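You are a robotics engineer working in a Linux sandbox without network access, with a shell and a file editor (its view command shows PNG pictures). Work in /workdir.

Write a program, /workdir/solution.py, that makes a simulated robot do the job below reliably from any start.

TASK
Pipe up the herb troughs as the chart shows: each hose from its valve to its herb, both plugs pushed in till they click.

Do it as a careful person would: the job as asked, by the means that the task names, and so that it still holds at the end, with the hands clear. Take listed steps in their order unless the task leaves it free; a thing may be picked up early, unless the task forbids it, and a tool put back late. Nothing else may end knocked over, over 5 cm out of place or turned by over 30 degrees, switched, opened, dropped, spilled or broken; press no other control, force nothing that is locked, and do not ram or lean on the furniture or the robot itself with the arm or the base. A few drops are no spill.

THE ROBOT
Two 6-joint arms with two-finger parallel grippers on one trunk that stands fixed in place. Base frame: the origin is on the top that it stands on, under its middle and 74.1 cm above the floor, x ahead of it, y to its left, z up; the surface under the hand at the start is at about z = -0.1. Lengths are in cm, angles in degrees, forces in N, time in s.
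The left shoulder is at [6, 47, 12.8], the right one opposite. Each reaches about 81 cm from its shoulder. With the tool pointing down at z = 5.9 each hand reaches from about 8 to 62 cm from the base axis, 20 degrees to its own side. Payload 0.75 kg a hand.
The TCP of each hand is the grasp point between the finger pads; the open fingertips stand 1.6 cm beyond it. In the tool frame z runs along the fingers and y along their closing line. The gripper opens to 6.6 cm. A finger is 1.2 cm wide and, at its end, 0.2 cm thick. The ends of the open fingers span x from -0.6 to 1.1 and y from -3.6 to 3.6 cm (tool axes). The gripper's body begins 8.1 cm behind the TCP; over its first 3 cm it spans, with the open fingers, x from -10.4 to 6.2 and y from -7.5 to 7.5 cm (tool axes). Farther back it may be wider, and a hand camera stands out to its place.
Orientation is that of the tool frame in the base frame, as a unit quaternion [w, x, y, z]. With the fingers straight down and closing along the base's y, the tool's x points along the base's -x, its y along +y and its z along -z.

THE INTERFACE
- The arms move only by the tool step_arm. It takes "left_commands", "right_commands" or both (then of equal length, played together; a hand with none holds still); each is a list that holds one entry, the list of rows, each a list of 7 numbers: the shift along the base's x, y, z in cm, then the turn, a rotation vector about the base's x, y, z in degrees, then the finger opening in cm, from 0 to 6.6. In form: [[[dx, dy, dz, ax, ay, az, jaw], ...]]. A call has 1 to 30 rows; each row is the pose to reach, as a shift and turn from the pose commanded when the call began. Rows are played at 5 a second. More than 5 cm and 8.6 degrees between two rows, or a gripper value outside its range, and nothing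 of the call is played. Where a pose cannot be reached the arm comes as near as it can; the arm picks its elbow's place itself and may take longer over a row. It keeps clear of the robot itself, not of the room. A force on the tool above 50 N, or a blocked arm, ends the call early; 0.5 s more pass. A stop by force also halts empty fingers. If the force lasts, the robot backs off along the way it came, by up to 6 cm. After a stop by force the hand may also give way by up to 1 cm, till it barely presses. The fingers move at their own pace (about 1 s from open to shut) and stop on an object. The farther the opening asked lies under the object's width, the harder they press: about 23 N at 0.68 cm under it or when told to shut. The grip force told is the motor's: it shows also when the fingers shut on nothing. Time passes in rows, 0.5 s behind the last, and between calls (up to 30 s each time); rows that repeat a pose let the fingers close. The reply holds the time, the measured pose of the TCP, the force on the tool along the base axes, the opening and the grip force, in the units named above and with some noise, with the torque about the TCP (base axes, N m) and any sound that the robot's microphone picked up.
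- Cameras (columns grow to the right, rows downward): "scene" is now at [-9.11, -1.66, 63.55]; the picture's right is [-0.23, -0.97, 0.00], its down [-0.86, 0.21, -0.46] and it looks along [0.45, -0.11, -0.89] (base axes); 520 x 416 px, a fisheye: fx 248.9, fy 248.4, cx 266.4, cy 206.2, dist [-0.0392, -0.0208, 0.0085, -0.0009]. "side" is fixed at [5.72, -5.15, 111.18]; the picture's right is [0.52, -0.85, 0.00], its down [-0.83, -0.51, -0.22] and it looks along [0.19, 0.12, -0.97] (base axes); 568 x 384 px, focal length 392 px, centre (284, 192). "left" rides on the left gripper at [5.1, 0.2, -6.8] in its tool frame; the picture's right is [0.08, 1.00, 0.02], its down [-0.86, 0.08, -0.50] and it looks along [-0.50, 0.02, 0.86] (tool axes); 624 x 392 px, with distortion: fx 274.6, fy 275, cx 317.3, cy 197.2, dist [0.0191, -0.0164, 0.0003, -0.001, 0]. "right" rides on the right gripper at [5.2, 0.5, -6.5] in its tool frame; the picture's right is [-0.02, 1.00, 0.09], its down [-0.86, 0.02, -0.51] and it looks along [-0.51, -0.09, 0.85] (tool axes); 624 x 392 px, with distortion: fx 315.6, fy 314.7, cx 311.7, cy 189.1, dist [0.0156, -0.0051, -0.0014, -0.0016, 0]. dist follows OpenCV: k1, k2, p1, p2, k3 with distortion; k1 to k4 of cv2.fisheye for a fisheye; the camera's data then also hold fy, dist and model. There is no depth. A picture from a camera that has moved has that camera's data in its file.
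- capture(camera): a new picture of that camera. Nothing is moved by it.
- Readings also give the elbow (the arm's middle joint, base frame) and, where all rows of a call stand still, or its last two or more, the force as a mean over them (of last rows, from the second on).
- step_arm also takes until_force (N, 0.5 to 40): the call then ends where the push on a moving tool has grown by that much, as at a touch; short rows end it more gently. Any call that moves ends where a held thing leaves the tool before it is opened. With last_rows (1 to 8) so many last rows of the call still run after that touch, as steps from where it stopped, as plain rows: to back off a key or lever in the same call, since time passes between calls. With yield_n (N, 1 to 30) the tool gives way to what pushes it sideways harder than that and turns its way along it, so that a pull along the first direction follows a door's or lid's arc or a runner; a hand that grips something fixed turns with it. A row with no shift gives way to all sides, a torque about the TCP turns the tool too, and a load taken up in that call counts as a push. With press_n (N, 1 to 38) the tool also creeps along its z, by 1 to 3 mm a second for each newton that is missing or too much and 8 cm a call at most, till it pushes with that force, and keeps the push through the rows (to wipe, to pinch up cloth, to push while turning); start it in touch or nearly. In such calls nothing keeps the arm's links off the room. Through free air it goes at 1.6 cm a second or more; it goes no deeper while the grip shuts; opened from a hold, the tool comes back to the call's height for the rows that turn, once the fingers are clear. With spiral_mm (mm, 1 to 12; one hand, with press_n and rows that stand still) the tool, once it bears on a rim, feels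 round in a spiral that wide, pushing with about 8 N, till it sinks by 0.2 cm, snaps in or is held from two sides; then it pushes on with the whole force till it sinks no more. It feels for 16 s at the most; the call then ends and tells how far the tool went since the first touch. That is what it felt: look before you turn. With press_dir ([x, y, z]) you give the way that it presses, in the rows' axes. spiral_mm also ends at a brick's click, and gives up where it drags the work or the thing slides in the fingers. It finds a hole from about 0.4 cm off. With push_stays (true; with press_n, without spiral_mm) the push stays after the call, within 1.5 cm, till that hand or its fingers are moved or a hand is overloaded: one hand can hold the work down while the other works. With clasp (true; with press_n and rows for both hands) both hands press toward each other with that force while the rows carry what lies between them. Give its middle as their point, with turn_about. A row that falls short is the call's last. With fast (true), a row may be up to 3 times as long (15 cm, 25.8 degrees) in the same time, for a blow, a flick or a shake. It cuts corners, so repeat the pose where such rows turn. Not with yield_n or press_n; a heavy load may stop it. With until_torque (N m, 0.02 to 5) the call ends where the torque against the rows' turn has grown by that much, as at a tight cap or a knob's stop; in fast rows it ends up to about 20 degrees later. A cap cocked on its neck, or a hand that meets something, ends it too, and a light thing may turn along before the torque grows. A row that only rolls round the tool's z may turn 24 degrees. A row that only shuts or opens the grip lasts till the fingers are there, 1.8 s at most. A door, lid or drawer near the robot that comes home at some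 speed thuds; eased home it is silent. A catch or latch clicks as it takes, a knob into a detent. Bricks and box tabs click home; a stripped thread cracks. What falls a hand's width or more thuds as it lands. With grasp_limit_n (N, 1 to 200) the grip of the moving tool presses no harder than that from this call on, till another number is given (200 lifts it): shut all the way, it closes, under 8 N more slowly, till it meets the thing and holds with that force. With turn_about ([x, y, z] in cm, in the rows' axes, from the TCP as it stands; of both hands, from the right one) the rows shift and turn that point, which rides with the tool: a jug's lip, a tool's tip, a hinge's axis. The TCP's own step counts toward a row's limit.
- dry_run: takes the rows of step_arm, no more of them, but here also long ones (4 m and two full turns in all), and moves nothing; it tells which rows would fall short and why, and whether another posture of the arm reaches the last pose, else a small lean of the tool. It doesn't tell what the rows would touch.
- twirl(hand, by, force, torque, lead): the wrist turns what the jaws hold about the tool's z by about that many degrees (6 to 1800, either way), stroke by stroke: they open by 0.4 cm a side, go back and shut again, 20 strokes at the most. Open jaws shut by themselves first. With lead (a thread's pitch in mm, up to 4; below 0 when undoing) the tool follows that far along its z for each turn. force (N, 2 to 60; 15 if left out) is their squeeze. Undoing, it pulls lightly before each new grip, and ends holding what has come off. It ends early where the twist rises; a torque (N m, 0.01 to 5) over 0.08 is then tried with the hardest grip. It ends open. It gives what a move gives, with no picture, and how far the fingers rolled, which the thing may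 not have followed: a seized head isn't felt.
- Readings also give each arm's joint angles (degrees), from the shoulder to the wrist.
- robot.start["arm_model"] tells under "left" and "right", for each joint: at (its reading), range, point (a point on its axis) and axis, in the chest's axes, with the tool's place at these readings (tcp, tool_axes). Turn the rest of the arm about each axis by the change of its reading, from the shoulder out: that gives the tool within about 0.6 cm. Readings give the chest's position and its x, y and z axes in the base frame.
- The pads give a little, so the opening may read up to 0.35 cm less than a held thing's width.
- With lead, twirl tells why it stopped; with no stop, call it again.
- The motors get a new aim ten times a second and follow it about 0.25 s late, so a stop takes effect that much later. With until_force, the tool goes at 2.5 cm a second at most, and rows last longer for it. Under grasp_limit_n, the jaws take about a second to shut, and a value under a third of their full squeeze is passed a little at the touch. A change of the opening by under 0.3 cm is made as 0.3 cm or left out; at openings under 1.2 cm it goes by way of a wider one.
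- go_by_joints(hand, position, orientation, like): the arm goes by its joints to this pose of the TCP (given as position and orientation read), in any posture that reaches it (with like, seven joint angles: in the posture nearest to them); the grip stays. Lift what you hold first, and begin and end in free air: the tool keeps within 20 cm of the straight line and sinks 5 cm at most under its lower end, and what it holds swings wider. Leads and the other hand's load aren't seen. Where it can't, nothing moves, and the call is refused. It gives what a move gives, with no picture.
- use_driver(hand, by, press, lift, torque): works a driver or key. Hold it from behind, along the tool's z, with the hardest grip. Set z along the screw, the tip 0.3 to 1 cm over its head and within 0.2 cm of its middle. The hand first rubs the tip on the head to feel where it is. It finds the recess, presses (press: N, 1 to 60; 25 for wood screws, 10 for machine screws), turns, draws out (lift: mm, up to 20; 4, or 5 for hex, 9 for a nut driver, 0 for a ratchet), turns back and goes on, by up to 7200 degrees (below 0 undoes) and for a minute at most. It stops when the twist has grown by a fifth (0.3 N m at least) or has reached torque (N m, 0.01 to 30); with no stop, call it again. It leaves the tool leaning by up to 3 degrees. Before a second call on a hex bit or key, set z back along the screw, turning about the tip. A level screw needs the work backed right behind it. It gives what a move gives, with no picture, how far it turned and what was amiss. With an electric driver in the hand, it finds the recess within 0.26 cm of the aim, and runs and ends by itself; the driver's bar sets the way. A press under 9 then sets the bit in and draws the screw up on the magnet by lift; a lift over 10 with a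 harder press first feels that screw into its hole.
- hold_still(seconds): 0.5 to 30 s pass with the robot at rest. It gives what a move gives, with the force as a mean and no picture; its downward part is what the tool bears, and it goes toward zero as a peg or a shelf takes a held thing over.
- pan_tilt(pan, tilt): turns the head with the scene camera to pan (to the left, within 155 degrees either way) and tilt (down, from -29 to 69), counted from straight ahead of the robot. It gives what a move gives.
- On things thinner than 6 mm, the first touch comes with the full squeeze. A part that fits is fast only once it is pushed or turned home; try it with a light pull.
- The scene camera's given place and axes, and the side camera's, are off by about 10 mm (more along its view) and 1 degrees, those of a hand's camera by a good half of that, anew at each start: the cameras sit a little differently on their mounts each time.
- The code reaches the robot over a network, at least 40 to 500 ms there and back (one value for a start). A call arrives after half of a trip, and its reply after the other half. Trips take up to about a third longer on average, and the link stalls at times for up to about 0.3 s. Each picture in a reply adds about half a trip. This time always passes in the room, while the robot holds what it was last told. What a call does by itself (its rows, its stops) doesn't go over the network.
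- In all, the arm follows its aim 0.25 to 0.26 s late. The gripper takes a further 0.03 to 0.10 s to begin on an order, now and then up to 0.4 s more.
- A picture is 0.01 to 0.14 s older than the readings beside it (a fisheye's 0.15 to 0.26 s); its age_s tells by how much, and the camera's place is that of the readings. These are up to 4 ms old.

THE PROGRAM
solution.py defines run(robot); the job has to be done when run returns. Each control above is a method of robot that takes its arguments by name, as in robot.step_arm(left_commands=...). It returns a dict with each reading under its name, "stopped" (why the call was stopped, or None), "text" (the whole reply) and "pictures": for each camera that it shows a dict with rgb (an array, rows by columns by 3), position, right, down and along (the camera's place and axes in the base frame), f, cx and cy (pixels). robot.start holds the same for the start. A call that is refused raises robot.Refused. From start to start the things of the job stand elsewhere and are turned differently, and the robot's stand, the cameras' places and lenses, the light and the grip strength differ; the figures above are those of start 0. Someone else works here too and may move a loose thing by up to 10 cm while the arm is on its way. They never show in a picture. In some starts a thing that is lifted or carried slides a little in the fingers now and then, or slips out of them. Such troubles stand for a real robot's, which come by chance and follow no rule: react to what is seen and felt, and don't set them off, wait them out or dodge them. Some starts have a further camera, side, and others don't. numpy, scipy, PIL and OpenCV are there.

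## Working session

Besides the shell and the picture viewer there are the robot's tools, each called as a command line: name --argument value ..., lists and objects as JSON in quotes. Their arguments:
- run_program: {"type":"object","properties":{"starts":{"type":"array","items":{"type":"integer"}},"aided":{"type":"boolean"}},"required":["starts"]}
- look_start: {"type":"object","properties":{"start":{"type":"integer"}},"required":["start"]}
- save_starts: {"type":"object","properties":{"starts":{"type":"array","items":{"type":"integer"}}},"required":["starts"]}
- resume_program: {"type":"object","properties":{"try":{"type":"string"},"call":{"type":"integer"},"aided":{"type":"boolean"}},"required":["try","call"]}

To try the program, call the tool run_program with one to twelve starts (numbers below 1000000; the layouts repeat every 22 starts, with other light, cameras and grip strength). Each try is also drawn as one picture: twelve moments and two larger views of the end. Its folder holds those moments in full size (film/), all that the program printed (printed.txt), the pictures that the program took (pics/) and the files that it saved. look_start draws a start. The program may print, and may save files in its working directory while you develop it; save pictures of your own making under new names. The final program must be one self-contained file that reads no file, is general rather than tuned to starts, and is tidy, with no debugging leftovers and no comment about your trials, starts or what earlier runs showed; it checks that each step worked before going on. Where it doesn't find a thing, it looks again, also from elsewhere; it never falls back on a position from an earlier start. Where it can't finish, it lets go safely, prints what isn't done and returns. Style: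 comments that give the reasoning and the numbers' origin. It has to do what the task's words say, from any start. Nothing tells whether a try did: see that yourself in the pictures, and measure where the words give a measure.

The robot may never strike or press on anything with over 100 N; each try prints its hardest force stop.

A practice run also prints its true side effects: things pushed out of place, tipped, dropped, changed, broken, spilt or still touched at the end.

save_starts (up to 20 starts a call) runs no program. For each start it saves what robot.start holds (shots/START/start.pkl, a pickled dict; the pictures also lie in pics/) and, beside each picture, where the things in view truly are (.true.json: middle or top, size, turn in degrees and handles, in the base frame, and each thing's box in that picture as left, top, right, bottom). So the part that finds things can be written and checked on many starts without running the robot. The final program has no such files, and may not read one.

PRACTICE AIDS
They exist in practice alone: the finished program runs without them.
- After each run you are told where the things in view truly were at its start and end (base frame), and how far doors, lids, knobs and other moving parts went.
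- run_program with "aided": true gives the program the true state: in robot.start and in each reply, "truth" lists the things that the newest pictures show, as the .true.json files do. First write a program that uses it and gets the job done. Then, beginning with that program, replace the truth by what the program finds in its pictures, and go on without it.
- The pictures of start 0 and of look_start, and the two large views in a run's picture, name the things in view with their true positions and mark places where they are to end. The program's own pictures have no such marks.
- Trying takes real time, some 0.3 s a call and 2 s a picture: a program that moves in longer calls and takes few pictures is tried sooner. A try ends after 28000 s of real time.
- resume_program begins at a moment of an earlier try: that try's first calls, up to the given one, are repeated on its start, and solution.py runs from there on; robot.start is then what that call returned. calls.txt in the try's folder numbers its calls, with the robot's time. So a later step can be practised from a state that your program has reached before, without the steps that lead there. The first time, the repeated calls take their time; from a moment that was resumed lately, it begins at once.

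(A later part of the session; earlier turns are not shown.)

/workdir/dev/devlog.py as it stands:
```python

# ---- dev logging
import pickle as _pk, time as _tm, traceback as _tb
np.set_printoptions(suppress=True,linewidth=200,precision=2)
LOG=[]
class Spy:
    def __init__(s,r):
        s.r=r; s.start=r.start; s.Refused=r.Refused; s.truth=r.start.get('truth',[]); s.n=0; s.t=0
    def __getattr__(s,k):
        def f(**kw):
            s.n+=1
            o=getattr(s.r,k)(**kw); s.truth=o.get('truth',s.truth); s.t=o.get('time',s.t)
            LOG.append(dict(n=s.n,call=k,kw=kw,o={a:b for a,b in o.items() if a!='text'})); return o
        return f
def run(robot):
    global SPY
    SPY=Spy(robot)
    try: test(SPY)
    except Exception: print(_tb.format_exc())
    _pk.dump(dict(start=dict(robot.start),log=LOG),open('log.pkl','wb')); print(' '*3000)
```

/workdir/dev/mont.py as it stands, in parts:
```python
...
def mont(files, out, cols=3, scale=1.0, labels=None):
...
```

View /workdir/view/a.png

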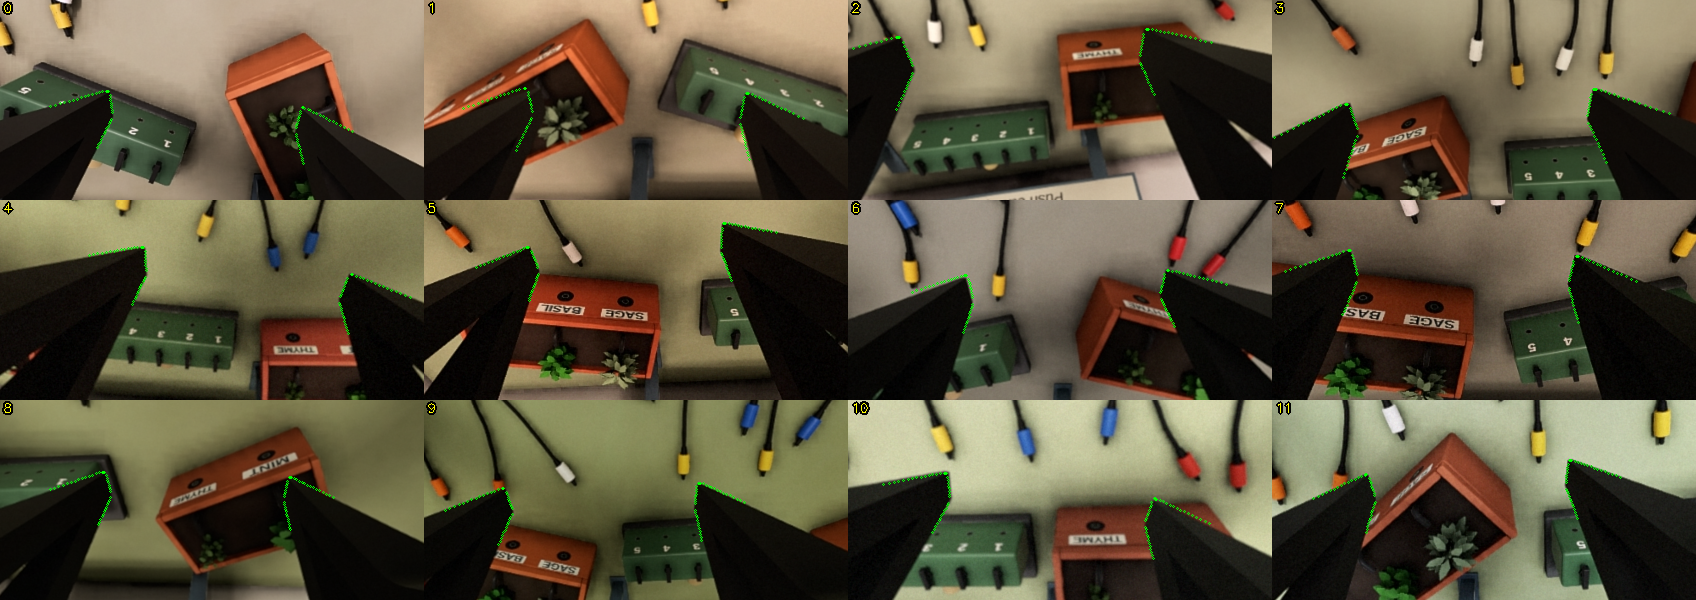

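```bash
cd /workdir && ls . parts dev runs && cat dev/build.sh && cat parts/10_base.py
```

```text
.:
__pycache__
dev
parts
pics
runs
shots
solution.py
start0
view

dev:
an1.py
ba.pkl
ba.py
base0.py
base1.py
build.sh
cal_finger.py
cam0.py
crop.py
devlog.py
mont.py
sol.py
t_ctl.py
truths.py

parts:
10_base.py
20_arm.py
30_view.py

runs:
002_start1
004_start1
005_start1
005_start3
006_start1
007_start1
008_start0
008_start11
008_start13
008_start17
008_start2
008_start4
008_start6
008_start9
009_start2
#!/bin/bash
cd /workdir; cat parts/*.py > dev/sol.py
if [ -n "$1" ]; then cat dev/sol.py $* dev/devlog.py > solution.py; else cp dev/sol.py solution.py; fi
python3 -m py_compile solution.py
import itertools

import cv2
import numpy as np
from scipy import ndimage
from scipy.optimize import least_squares, linear_sum_assignment
from scipy.spatial.transform import Rotation

# ---------------------------------------------------------------------------
# Dimensions (cm), measured on rectified pictures of the parts. All parts share
# one size factor of a few percent, which is estimated while surveying.
# ---------------------------------------------------------------------------
BODY_R, BODY_HALF = 0.715, 1.325    # the plug's coloured barrel
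SPIGOT_R, TIP = 0.25, 2.275         # TIP: barrel's middle to the spigot's end
SPIGOT = TIP - BODY_HALF
SLEEVE_R, SLEEVE_END_R = 0.45, 0.33  # the black sleeve, as long as the spigot
HOSE_R = 0.25
SOCKET_Z, LABEL_Z = 4.5, 6.95       # above the table, on all three boxes
RING_R, DISC_R = 0.385, 0.975       # a socket's grey ring; a trough's black disc
LABEL_HALF = (2.8, 0.75)
FACE = 4.62                         # a box's middle to its front face

UP = np.array([0.0, 0.0, 1.0])
TOOL_DOWN = np.diag([-1.0, 1.0, -1.0])
FINGER_END = 1.6                    # fingertips beyond the TCP
JAW_OPEN = 6.6


class Setback(Exception):
    """A step did not work; the caller makes the hand safe and tries anew."""


def turn(vector):
    """Rotation matrix of a rotation vector in degrees."""
    return cv2.Rodrigues(np.radians(np.asarray(vector, float)))[0]


def turn_of(matrix):
    return np.degrees(Rotation.from_matrix(matrix).as_rotvec())


def square_up(matrix):
    """The rotation nearest to a matrix of rounded axes."""
    u, _, vt = np.linalg.svd(matrix)
    return u @ vt


def norm(v):
    return np.linalg.norm(v, axis=-1)


def unit(v):
    return v / (norm(v)[..., None] + 1e-12)


def wrap(angle):
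    return (angle + 180.0) % 360.0 - 180.0


def heading(yaw, pitch=0.0):
    yaw, pitch = np.radians(yaw), np.radians(pitch)
    return np.array([np.cos(yaw) * np.cos(pitch), np.sin(yaw) * np.cos(pitch), np.sin(pitch)])


def yaw_of(v):
    return np.degrees(np.arctan2(v[1], v[0]))


def pitch_of(v):
    return np.degrees(np.arctan2(v[2], norm(v[:2])))


def attitude(yaw, tilt, roll=0.0):
    """Tool axes for a level plug that points along yaw: the fingers lean
    forward by tilt, and the whole hand is rolled about the plug."""
    return turn([0, 0, yaw]) @ turn([roll, 0, 0]) @ turn([0, -tilt, 0]) @ TOOL_DOWN
```

```bash
cd /workdir && cat parts/20_arm.py parts/30_view.py
```

```text
# ---------------------------------------------------------------------------
# The arms
# ---------------------------------------------------------------------------
class Chain:
    """Kinematics of one arm, from the robot's own arm model."""

    JOINTS = [0, 1, 3, 4, 5, 6]     # the model's third entry is a locked joint

    def __init__(self, model, chest):
        self.at = np.array(model["at"])[self.JOINTS]
        self.range = np.array(model["range"])[self.JOINTS]
        self.points = np.array(model["point"])[self.JOINTS] + chest
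        self.axes = unit(np.array(model["axis"])[self.JOINTS])
        self.tcp = np.array(model["tcp"]) + chest
        self.tool = square_up(np.array(model["tool_axes"]).T)

    def links(self, q):
        """TCP, tool axes, and each joint's point and axis."""
        rot, shift = np.eye(3), np.zeros(3)
        points, axes = np.empty((6, 3)), np.empty((6, 3))
        for k in range(6):
            points[k], axes[k] = rot @ self.points[k] + shift, rot @ self.axes[k]
            rot = rot @ turn(self.axes[k] * (q[k] - self.at[k]))
            shift = points[k] - rot @ self.points[k]
        return rot @ self.tcp + shift, rot @ self.tool, points, axes

    def pose(self, q):
        return self.links(q)[:2]

    def solve(self, p, rot, q):
        """Joint angles near q that give the pose, or None if there are none."""
        q = np.array(q, float)
        for _ in range(25):
            tcp, tool, points, axes = self.links(q)
            error = np.r_[p - tcp, np.degrees(cv2.Rodrigues(rot @ tool.T)[0].ravel())]
            if abs(error).max() < 2e-3:
                return q
            jac = np.vstack([np.radians(np.cross(axes, tcp - points).T), axes.T])
            step = np.linalg.solve(jac.T @ jac + 1e-5 * np.eye(6), jac.T @ error)
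            q += step * min(1.0, 25.0 / abs(step).max())
        return None


class Friction:
    """Learns by how much each joint's command has to lead the joint.

    A joint only moves once its command leads it by a friction angle, over a
    degree at the shoulder, and it sags with its load by as much again: each is
    a centimetre at the fingers. One Kalman filter per joint fits
    lead = way * (a + b * load) + c * load + d to every move that is made.
    """

    # Starting values (degrees) from stepping each joint to and fro.
    STICK = np.array([0.15, 1.1, 0.4, 0.12, 0.15, 0.05])
    SAG = np.array([0.0, 0.6, 0.5, 0.0, 0.0, 0.0])

    def __init__(self, chain):
        self.chain = chain
        self.state = np.c_[self.STICK, np.zeros(6), self.SAG, np.zeros(6)]
        self.cov = np.array([np.diag(np.square([0.3 * k, 0.3 * k, 0.6, 0.2])) for k in self.STICK])

    def terms(self, q, way):
        _, _, points, axes = self.chain.links(q)
        load = np.cross(axes, points[5] - points)[:, 2] / 50.0    # about 1 at full stretch
        return np.c_[way, way * abs(load), load, np.ones(6)]

    def lead(self, q, way):
        return (self.terms(q, way) * self.state).sum(axis=1)

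    def learn(self, q, way, lead, usable, travel):
        for j, h in enumerate(self.terms(q, way)):
            self.cov[j, 3, 3] += 0.05 ** 2 + (0.01 * travel) ** 2
            if usable[j]:
                gain = self.cov[j] @ h / (h @ self.cov[j] @ h + 0.12 ** 2)
                self.state[j] += gain * np.clip(lead[j] - h @ self.state[j], -1.5, 1.5)
                self.cov[j] -= np.outer(gain, h @ self.cov[j])


class Arm:
    """Moves one soft arm and keeps its latest readings."""

    ROW_CM, ROW_DEG, ROWS = 3.0, 7.0, 28    # within step_arm's 5 cm, 8.6 deg, 30 rows

    def __init__(self, robot, name):
        self.robot, self.name = robot, name
        self.side = 1 if name == "left" else -1
        self.chain = Chain(robot.start["arm_model"][name], np.array(robot.start["chest position"]))
        self.friction = Friction(self.chain)
        self.skew = np.eye(3)       # true tool axes = skew @ axes as read
        self.heard = []
        self.read(robot.start)
        self.aim = (self.p, self.rot_read)
        self.jaw = min(self.opening, JAW_OPEN)

    @property
    def rot(self):
        return self.skew @ self.rot_read

    def read(self, reply):
        w, x, y, z = reply[self.name + "_orientation"]
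        self.rot_read = Rotation.from_quat([x, y, z, w]).as_matrix()
        self.p = np.array(reply[self.name + "_position"], float)
        self.force = np.array(reply.get(self.name + "_mean force", reply[self.name + "_contact_force"]))
        self.opening = reply[self.name + "_opening"]
        # The pose is told more finely than the joint angles, so refine them by it.
        coarse = np.array(reply[self.name + "_joint angles"], float)[Chain.JOINTS]
        fine = self.chain.solve(self.p, self.rot_read, coarse)
        self.q = coarse if fine is None else fine
        if reply.get("heard"):
            self.heard.append(str(reply["heard"]))

    def command(self, poses, pace=1.0, rest=2):
        """Commands straight lines through the poses (axes as read), then rests."""
        rows, (p0, r0) = [], self.aim
        for p1, r1 in poses:
            spin = turn_of(r1 @ r0.T)
            n = max(1, int(np.ceil(max(norm(p1 - p0) / self.ROW_CM, norm(spin) / self.ROW_DEG) / pace)))
            rows += [(p0 + (p1 - p0) * k / n, turn(spin * k / n) @ r0) for k in range(1, n + 1)]
            p0, r0 = p1, r1
        rows += [(p0, r0)] * rest
        while rows:
            p0, r0 = self.aim
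            # A row's turn counts from the call's start and must stay under half a turn.
            part = list(itertools.takewhile(lambda row: norm(turn_of(row[1] @ r0.T)) < 150, rows[:self.ROWS]))
            rows = rows[len(part):]
            table = [[*map(float, p - p0), *map(float, turn_of(r @ r0.T)), float(self.jaw)] for p, r in part]
            reply = self.robot.step_arm(**{self.name + "_commands": [table]})
            self.read(reply)
            self.aim = part[-1]
            if reply["stopped"]:
                self.aim = (self.p, self.rot_read)
                raise Setback(f"the {self.name} arm {reply['stopped']}")

    def anchor(self):
        """Sets the commanded pose to a known one: step_arm only takes changes."""
        x, y, z, w = Rotation.from_matrix(self.aim[1]).as_quat()
        like = np.insert(self.q, 2, 0.0)
        self.read(self.robot.go_by_joints(hand=self.name, position=self.aim[0].tolist(),
                                          orientation=[w, x, y, z], like=like.tolist()))

    def move(self, p, rot, via=(), pace=1.0, free=True):
        """Goes to a pose (true axes) in one go, allowing for the joints' friction.
        Only moves that end in free air tell anything about that friction."""
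        poses = [(np.array(a, float), self.skew.T @ b) for a, b in (*via, (p, rot))]
        q = before = self.q
        p0, r0 = self.p, self.rot_read
        for p1, r1 in poses:
            spin = turn_of(r1 @ r0.T)
            n = max(1, int(max(norm(p1 - p0) / 3.0, norm(spin) / 12.0)))
            for k in range(1, n + 1):
                before, q = q, self.chain.solve(p0 + (p1 - p0) * k / n, turn(spin * k / n) @ r0, q)
                if q is None:
                    raise Setback(f"a pose is out of the {self.name} arm's reach")
            p0, r0 = p1, r1
        # What counts is the way each joint turns on the last stretch. One that
        # is to stay where it is keeps the lead that it has now.
        start, way = self.q, np.where(q > before, 1.0, -1.0)
        lead = needed = self.friction.lead(q, way)
        commanded = self.chain.solve(*self.aim, start)
        if commanded is not None and not via:
            lead = np.where(abs(q - start) < 0.04, commanded - start, needed)
        self.command(poses[:-1] + [self.chain.pose(q + lead)], pace)
        if free:
            seen = q + lead - self.q
            usable = (way * (self.q - before) > 0.1) | (way * (seen - needed) > 0)
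            self.friction.learn(self.q, way, seen, usable, abs(q - start)[:3].max())

    def settle(self, p, rot, within=0.1, tries=4):
        for _ in range(tries):
            if norm(self.p - p) < within and norm(turn_of(self.rot @ rot.T)) < 1.5:
                break
            self.move(p, rot, pace=0.3)

    def set_jaw(self, jaw):
        self.jaw = jaw
        self.command([], rest=4)


# ---------------------------------------------------------------------------
# Pictures, and fitting models to the edges in them
# ---------------------------------------------------------------------------
class View:
    """A picture with its camera. rot's columns are right, down and along."""

    def __init__(self, picture):
        self.rgb = np.asarray(picture["rgb"], np.float32)
        self.p = np.array(picture["position"], float)
        self.rot = square_up(np.array([picture["right"], picture["down"], picture["along"]], float).T)
        self.f = np.array([picture["f"], picture.get("fy", picture["f"])], float)
        self.centre = np.array([picture["cx"], picture["cy"]], float)
        self.dist = np.array(picture.get("dist", np.zeros(5)), float)
        self.fisheye = picture.get("model") == "fisheye"
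        self.clear = np.ones(self.rgb.shape[:2], np.float32)    # 0 where a finger hides the room

    def project(self, points):
        c = (np.asarray(points, float) - self.p) @ self.rot
        xy = c[..., :2] / np.maximum(c[..., 2:], 1e-2)
        r2, k = (xy ** 2).sum(axis=-1, keepdims=True), self.dist
        if self.fisheye:
            r = np.sqrt(r2) + 1e-9
            t = np.arctan(r)
            xy = xy * t * (1 + k[0] * t ** 2 + k[1] * t ** 4 + k[2] * t ** 6 + k[3] * t ** 8) / r
        else:
            r2 = np.minimum(r2, 3.0)    # beyond the picture the polynomial would fold back
            shear = np.clip(xy, -2, 2) @ k[[3, 2]]
            xy = xy * (1 + k[0] * r2 + k[1] * r2 ** 2 + k[4] * r2 ** 3 + 2 * shear[..., None]) + r2 * k[[3, 2]]
        return xy * self.f + self.centre

    def rays(self, pixels):
        matrix = np.array([[self.f[0], 0, self.centre[0]], [0, self.f[1], self.centre[1]], [0, 0, 1]])
        undistort = cv2.fisheye.undistortPoints if self.fisheye else cv2.undistortPoints
        xy = undistort(np.array(pixels, float).reshape(-1, 1, 2), matrix, self.dist).reshape(-1, 2)
        return unit(np.c_[xy, np.ones(len(xy))] @ self.rot.T)

    def on_level(self, pixels, z):
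        rays = self.rays(pixels)
        return self.p + rays * ((z - self.p[2]) / np.minimum(rays[:, 2:], -1e-3))

    def sample(self, image, points):
        return pixels_at(image, self.project(points))

    def fill(self, points, grow=0):
        """Mask of the points' convex hull in the picture."""
        mask = np.zeros(self.rgb.shape[:2], np.uint8)
        corners = np.clip(self.project(points), -5000, 5000).round().astype(np.int32)
        cv2.fillConvexPoly(mask, cv2.convexHull(corners), 1)
        return widen(mask, grow)


def pixels_at(image, uv):
    """The image at subpixel places, zero outside it."""
    uv = np.asarray(uv, np.float32)
    rows = uv.reshape(uv.shape[0] if uv.ndim > 2 else 1, -1, 2)
    return cv2.remap(image, rows, None, cv2.INTER_LINEAR).reshape(uv.shape[:-1] + image.shape[2:])


def widen(mask, by):
    disc = cv2.getStructuringElement(cv2.MORPH_ELLIPSE, (2 * by + 1, 2 * by + 1))
    return cv2.dilate(mask.astype(np.uint8), disc) > 0


def blur(image, sigma):
    return cv2.GaussianBlur(np.asarray(image, np.float32), (0, 0), sigma)


def hsv(rgb):
    """Hue (-60 to 300, so that red is not split), saturation and value."""
    h, s, v = np.moveaxis(cv2.cvtColor(np.asarray(rgb, np.float32), cv2.COLOR_RGB2HSV), -1, 0)
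    return (h + 60) % 360 - 60, s, v


def tint(rgb, colour, ground):
    """1 on the colour and 0 on the ground, in shadow too, and on black."""
    own = colour - unit(ground) * (colour @ unit(ground))
    return (rgb @ (own / (own @ own + 1e-6))).astype(np.float32)


def likeness(a, b):
    """Normalised correlation of two patches."""
    a, b = a - a.mean(), b - b.mean()
    return float((a * b).sum() / np.sqrt((a * a).sum() * (b * b).sum() + 1e-9))


def line_edge(feature, a, b, outward, n):
    """Edges are (feature, points, tangents, outward directions); the named
    feature image falls when it crosses them outward."""
    a, b = np.array(a, float), np.array(b, float)
    points = a + np.linspace(0, 1, n)[:, None] * (b - a)
    return feature, points, np.tile(unit(b - a), (n, 1)), np.tile(np.array(outward, float), (n, 1))


def arc_edge(feature, centre, u, v, radius, degrees):
    cos, sin = np.cos(np.radians(degrees))[:, None], np.sin(np.radians(degrees))[:, None]
    outward = cos * u + sin * v
    return feature, centre + radius * outward, cos * v - sin * u, outward


def fit_edges(view, model, features, x, prior, sigma, reaches, masked=True):
    """Moves a model's parameters x until its edges lie on the picture's.

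    model(x) lists edges. features maps their names to images in which a proper
    edge is a step of about 1. Each round looks as many pixels to either side as
    reaches says. Returns x, the share of the visible edge points that were met
    within a pixel, and the share of all points that are visible.
    """
    def places(values):
        return view.project(np.vstack([edge[1] for edge in model(values)]))

    x = np.array(x, float)
    clear = view.clear if masked else np.ones_like(view.clear)
    for reach in reaches:
        offsets = np.arange(-reach - 2, reach + 2.01, 0.5)
        found, normals, strength, visible = [], [], [], []
        for name, points, tangents, outward in model(x):
            uv = view.project(points)
            normal = unit(view.project(points + 0.01 * tangents) - uv)[:, ::-1] * [1, -1]
            normal *= np.sign(((view.project(points + 0.01 * outward) - uv) * normal).sum(axis=1))[:, None]
            track = uv[:, None] + offsets[:, None] * normal[:, None]
            fall = -2 * ndimage.gaussian_filter1d(pixels_at(features[name], track), 1.4, axis=1, order=1)
            k = 3 + (fall * np.exp(-0.5 * (offsets / reach) ** 2))[:, 3:-3].argmax(axis=1)
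            low, peak, high = (fall[np.arange(len(k)), k + d] for d in (-1, 0, 1))
            fine = np.clip(0.5 * (high - low) / np.maximum(2 * peak - low - high, 1e-6), -1, 1)
            found.append(uv + (offsets[k] + 0.5 * fine)[:, None] * normal)
            normals.append(normal)
            strength.append(peak)
            visible.append(pixels_at(clear, track).min(axis=1) > 0.99)
        found, normals, visible = np.vstack(found), np.vstack(normals), np.concatenate(visible)
        # A sharp unit step falls by about 0.35 a pixel; grain by under 0.03.
        weight = np.clip((np.concatenate(strength) - 0.03) / 0.09, 0, 1) * visible

        def misses(values):
            return ((places(values) - found) * normals).sum(axis=1)

        for _ in range(3):
            miss = misses(x)
            jac = np.array([(misses(x + 1e-3 * e) - miss) / 1e-3 for e in np.eye(len(x))]).T
            w = weight / (1 + (miss / (0.35 * reach)) ** 2)
            x -= np.linalg.solve(jac.T @ (jac * w[:, None]) + np.diag(1 / np.square(sigma)),
                                 jac.T @ (w * miss) + (x - prior) / np.square(sigma))
    met = (abs(misses(x)) < 1.0) & (weight > 0.2)
    return x, met.sum() / max(visible.sum(), 1), visible.mean()
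```

```bash
cd /workdir && cat dev/devlog.py dev/cal_finger.py dev/mont.py dev/truths.py dev/t_ctl.py
```

```text
# ---- dev logging
import pickle as _pk, time as _tm, traceback as _tb
np.set_printoptions(suppress=True,linewidth=200,precision=2)
LOG=[]
class Spy:
    def __init__(s,r):
        s.r=r; s.start=r.start; s.Refused=r.Refused; s.truth=r.start.get('truth',[]); s.n=0; s.t=0
    def __getattr__(s,k):
        def f(**kw):
            s.n+=1
            o=getattr(s.r,k)(**kw); s.truth=o.get('truth',s.truth); s.t=o.get('time',s.t)
            LOG.append(dict(n=s.n,call=k,kw=kw,o={a:b for a,b in o.items() if a!='text'})); return o
        return f
def run(robot):
    global SPY
    SPY=Spy(robot)
    try: test(SPY)
    except Exception: print(_tb.format_exc())
    _pk.dump(dict(start=dict(robot.start),log=LOG),open('log.pkl','wb')); print(' '*3000)
import sys,pickle; sys.path.insert(0,'/workdir/dev')
from sol import *; from mont import mont
np.set_printoptions(suppress=True,linewidth=200,precision=2)
def toolview(o,last,n):
    v=View(o['pictures'][n]); w,x,y,z=last[n+'_orientation']; R=Rotation.from_quat([x,y,z,w]).as_matrix()
    v.p=(v.p-last[n+'_position'])@R; v.rot=R.T@v.rot; return v
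def edges(d,m,op):
    out=[]
    for s in (1,-1):
        y=op/2+0.05; heel=np.array([m[0],s*y,m[6]])+d; toe=np.array([m[1],s*y,m[6]])+d; back=heel+[0,s*m[2],0]
        out+=[line_edge('dark',.85*heel+.15*toe,.15*heel+.85*toe,[0,-s,0],8),line_edge('dark',toe+.15*np.array([m[3],0,-1]),toe+1.5*np.array([m[3],0,-1]),[0,-s,0],12),
              line_edge('dark',back+.1*np.array([m[5],s*m[4],-1]),back+1.8*np.array([m[5],s*m[4],-1]),[1,0,1],14),line_edge('dark',.7*heel+.3*back,.3*heel+.7*back,[1,0,1],4)]
    return out
if __name__=='__main__':
  V=[]
  for s in range(40):
    d=pickle.load(open(f'shots/{s}/start.pkl','rb'))
    for n in('left','right'): V.append([toolview(d,d,n),6.6,np.zeros(3),0])
  m=np.array([.6,-.6,.2,-.2,.5,.2,1.6])
  for it in range(5):
    X=[]
    for e in V:
        v=e[0]; dark=np.clip((90-v.rgb.max(2))/70,0,1)
        if it<2:
            best=[]
            E=edges(np.zeros(3),m,6.6); P=np.vstack([k[1] for k in E]); O=np.vstack([k[3] for k in E])
            D=np.array(list(itertools.product(np.arange(-1.2,1.21,.1),np.arange(-1.2,1.21,.1),np.arange(-1.6,1.61,.2))))@v.rot.T
            sc=(v.sample(dark,P-.1*O+D[:,None])-v.sample(dark,P+.1*O+D[:,None])).mean(1); e[2]=D[sc.argmax()]
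        x,q,_=fit_edges(v,lambda x:edges(x[:3],x[3:],6.6),{'dark':dark},np.r_[e[2],m],np.r_[0,0,0,m],[.6,.6,.6,.001,.3,.1,.3,.3,.001,.001],(8,4,2))
        e[2]=x[:3]; e[3]=q
        if q>.75: X.append(np.r_[x,x[:3]@v.rot])
    X=np.array(X); m=np.median(X,0)[3:10]; print(len(X),np.median(X,0),X.std(0))
  ims=[]
  for v,op,d,q in V[:12]:
    i=v.rgb[...,::-1].astype(np.uint8).copy()
    for k in edges(d,m,op):
        for u in v.project(k[1]): cv2.circle(i,tuple(u.round().astype(int).tolist()),1,(0,255,0))
    ims.append(i[90:290,100:524])
  mont(ims,'view/a.png',4,1)
import sys, cv2, numpy as np
def mont(files, out, cols=3, scale=1.0, labels=None):
    ims=[cv2.imread(f) if isinstance(f,str) else f for f in files]
    h=max(i.shape[0] for i in ims); w=max(i.shape[1] for i in ims)
    H=int(h*scale); W=int(w*scale)
    rows=(len(ims)+cols-1)//cols
    M=np.zeros((rows*H,cols*W,3),np.uint8)
    for k,i in enumerate(ims):
        if i.ndim==2: i=cv2.cvtColor(i,cv2.COLOR_GRAY2BGR)
        if scale!=1: i=cv2.resize(i,(int(i.shape[1]*scale),int(i.shape[0]*scale)),interpolation=cv2.INTER_CUBIC if scale>1 else cv2.INTER_AREA)
        i=i.copy()
        lab=labels[k] if labels else (files[k].replace('/pics/','/')[-32:] if isinstance(files[k],str) else str(k))
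        cv2.putText(i,lab,(3,12),0,0.42,(0,0,0),3);cv2.putText(i,lab,(3,12),0,0.42,(0,255,255),1)
        r,c=divmod(k,cols); M[r*H:r*H+i.shape[0],c*W:c*W+i.shape[1]]=i
    cv2.imwrite(out,M)
if __name__=='__main__':
    mont(sys.argv[4:],sys.argv[1],int(sys.argv[2]),float(sys.argv[3]))
import json,glob,pickle
names=set()
for s in range(40):
    T={}
    for f in glob.glob(f'shots/{s}/pics/*.true.json'):
        for t in json.load(open(f))['things']:
            T[(t['name'],tuple(t['centre']))]=t; names.add(t['name'])
    out=[]
    for (n,c),t in sorted(T.items()):
        if 'plug' in n and 'drip' not in n: out.append(f"{n[0]}({c[0]:.0f},{c[1]:.0f},{c[2]:.1f};{(t['yaw']+90+180)%360-180:.0f})")
    tr=[(n,c,t['size'],t['yaw']) for (n,c),t in T.items() if 'plug' not in n]
    sz=[t['size'] for (n,c),t in T.items() if 'hose plug' in n][0]
    if s<24: print(s,tr,sz,' '.join(out))
    else: print(s,tr,sz)
print(names)
def test(robot):
    arms=[Arm(robot,'left'),Arm(robot,'right')]; rng=np.random.default_rng(0)
    for A in arms:
        A.move([32,A.side*38,28],attitude(0,10)); print(A.p); A.anchor(); print(A.p,A.aim[0])
    for A,p,R,yaw in ((arms[0],[43,6,14],attitude(0,25,-10),0),(arms[1],[45,-25,16],attitude(-60,20),-60)):
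        p=np.array(p,float); A.move(p,R); print('first',A.p-p)
        for k in range(10):
            t=p+rng.normal(size=3)*.4; s=''
            for i in range(4):
                A.move(t,R,pace=.3); s+=f'{A.p-t} '
            print(s,turn_of(A.rot@R.T))
        print(A.lead)
        for k in range(4):
            A.move(p-5*heading(yaw),R); s=''
            for d in (3.5,2.5,1.7,1,.5,0):
                t=p-d*heading(yaw)+rng.normal(size=3)*.03*d; A.move(t,R,pace=.3); s+=f'{(A.p-t)@turn([0,0,yaw])} '
            print(s)
        A.move([32,A.side*38,28],attitude(0,10))
```

View /workdir/start0/pics/000_scene.png

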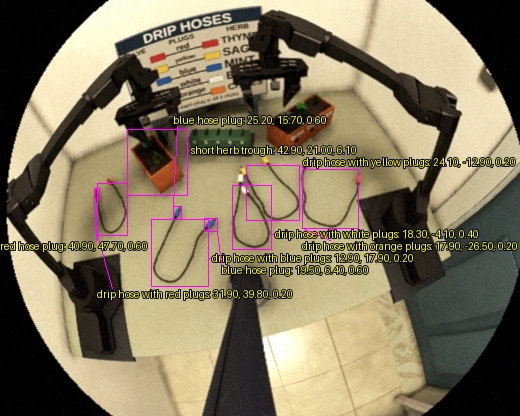

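```bash
cd /workdir && ls runs/008_start0/pics | grep png | tr '\n' ' '; ls runs/006_start1/pics | grep png | tr '\n' ' '; python3 - <<'E'
import pickle,sys
sys.path.insert(0,'dev')
from mont import mont
ims=[];lab=[]
for s in (0,6,11,17):
    L=pickle.load(open(f'runs/008_start{s}/log.pkl','rb'))
    L=L['log'] if isinstance(L,dict) else L
    for e in L:
        if e.get('kind')=='cap' and e['tag']=='top':
            ims.append(e['o']['pictures']['scene']['rgb'][...,::-1]); lab.append(str(s))
mont(ims,'view/a.png',2,1.5,lab)
L=pickle.load(open(f'runs/008_start0/log.pkl','rb'))
L=L['log'] if isinstance(L,dict) else L
print([(e.get('kind'),e.get('n'),e.get('tag')) for e in L])
ims=[];lab=[]
for e in L:
    if e.get('kind')=='cap' and e['tag'] not in('top',):
        ims.append(list(e['o']['pictures'].values())[0]['rgb'][...,::-1]); lab.append(e['tag'])
mont(ims[:16],'view/b.png',4,.65,lab)
E
```

```text
000_left.png 000_right.png 000_scene.png 000_side.png 008_scene.png 011_scene.png 013_left.png 016_left.png 019_left.png 023_left.png 028_left.png 031_left.png 036_left.png 041_left.png 046_left.png 050_left.png 057_right.png 060_right.png 063_right.png 067_right.png 072_right.png 075_right.png 080_right.png 085_right.png 089_right.png 094_right.png 099_right.png 104_right.png 000_left.png 000_right.png 000_scene.png 000_side.png 005_right.png 008_right.png 015_right.png 018_right.png 020_right.png 022_right.png 025_right.png 027_right.png 028_scene.png [('go', 'left', 'quiet'), ('go', 'left', 'park'), ('go', 'right', 'quiet'), ('go', 'right', 'park'), ('go', 'left', 'quiet'), ('cap', 'scene', 'top'), ('go', 'left', 'quiet'), ('cap', 'scene', 'chart'), ('go', 'left', 'quiet'), ('cap', 'left', 'far'), ('go', 'left', 'quiet'), ('cap', 'left', 'far'), ('go', 'left', 'quiet'),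 ('go', 'left', 'valve block'), ('cap', 'left', 'valve block'), ('go', 'left', 'quiet'), ('go', 'left', 'valve block'), ('cap', 'left', 'valve block'), ('go', 'left', 'quiet'), ('go', 'left', 'quiet'), ('go', 'left', 'short herb trough'), ('cap', 'left', 'short herb trough'), ('go', 'left', 'quiet'), ('go', 'left', 'short herb trough'), ('cap', 'left', 'short herb trough'), ('go', 'left', 'quiet'), ('go', 'left', 'quiet'), ('go', 'left', 'plug'), ('cap', 'left', 'plug'), ('go', 'left', 'quiet'), ('go', 'left', 'quiet'), ('go', 'left', 'plug'), ('cap', 'left', 'plug'), ('go', 'left', 'quiet'), ('go', 'left', 'quiet'), ('go', 'left', 'plug'), ('cap', 'left', 'plug'), ('go', 'left', 'quiet'), ('go', 'left', 'quiet'), ('go', 'left', 'plug'), ('cap', 'left', 'plug'), ('go', 'left', 'quiet'), ('go', 'left', 'quiet'), ('go', 'left', 'park'), ('go', 'right', 'quiet'), ('cap', 'right', 'far'), ('go', 'right', 'quiet'), ('cap', 'right', 'far'), ('go', 'right', 'quiet'), ('go', 'right', 'valve block'), ('cap', 'right', 'valve block'), ('go', 'right', 'quiet'), ('go', 'right', 'valve block'), ('cap', 'right', 'valve block'), ('go', 'right', 'quiet'), ('go', 'right', 'quiet'), ('go', 'right', 'long herb trough'), ('cap', 'right', 'long herb trough'), ('go', 'right', 'quiet'), ('go', 'right', 'long herb trough'), ('cap', 'right', 'long herb trough'), ('go', 'right', 'quiet'), ('go', 'right', 'quiet'), ('go', 'right', 'plug'), ('cap', 'right', 'plug'), ('go', 'right', 'quiet'), ('go', 'right', 'quiet'), ('go', 'right', 'plug'), ('cap', 'right', 'plug'), ('go', 'right', 'quiet'), ('go', 'right', 'quiet'), ('go', 'right', 'plug'), ('cap', 'right', 'plug'), ('go', 'right', 'quiet'), ('go', 'right', 'quiet'), ('go', 'right', 'plug'), ('cap', 'right', 'plug'), ('go', 'right', 'quiet'), ('go',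 'right', 'quiet'), ('go', 'right', 'plug'), ('cap', 'right', 'plug'), ('go', 'right', 'quiet'), ('go', 'right', 'quiet'), ('go', 'right', 'plug'), ('cap', 'right', 'plug'), ('go', 'right', 'quiet'), ('go', 'right', 'quiet'), ('go', 'right', 'park'), ('truth', None, None)]
```

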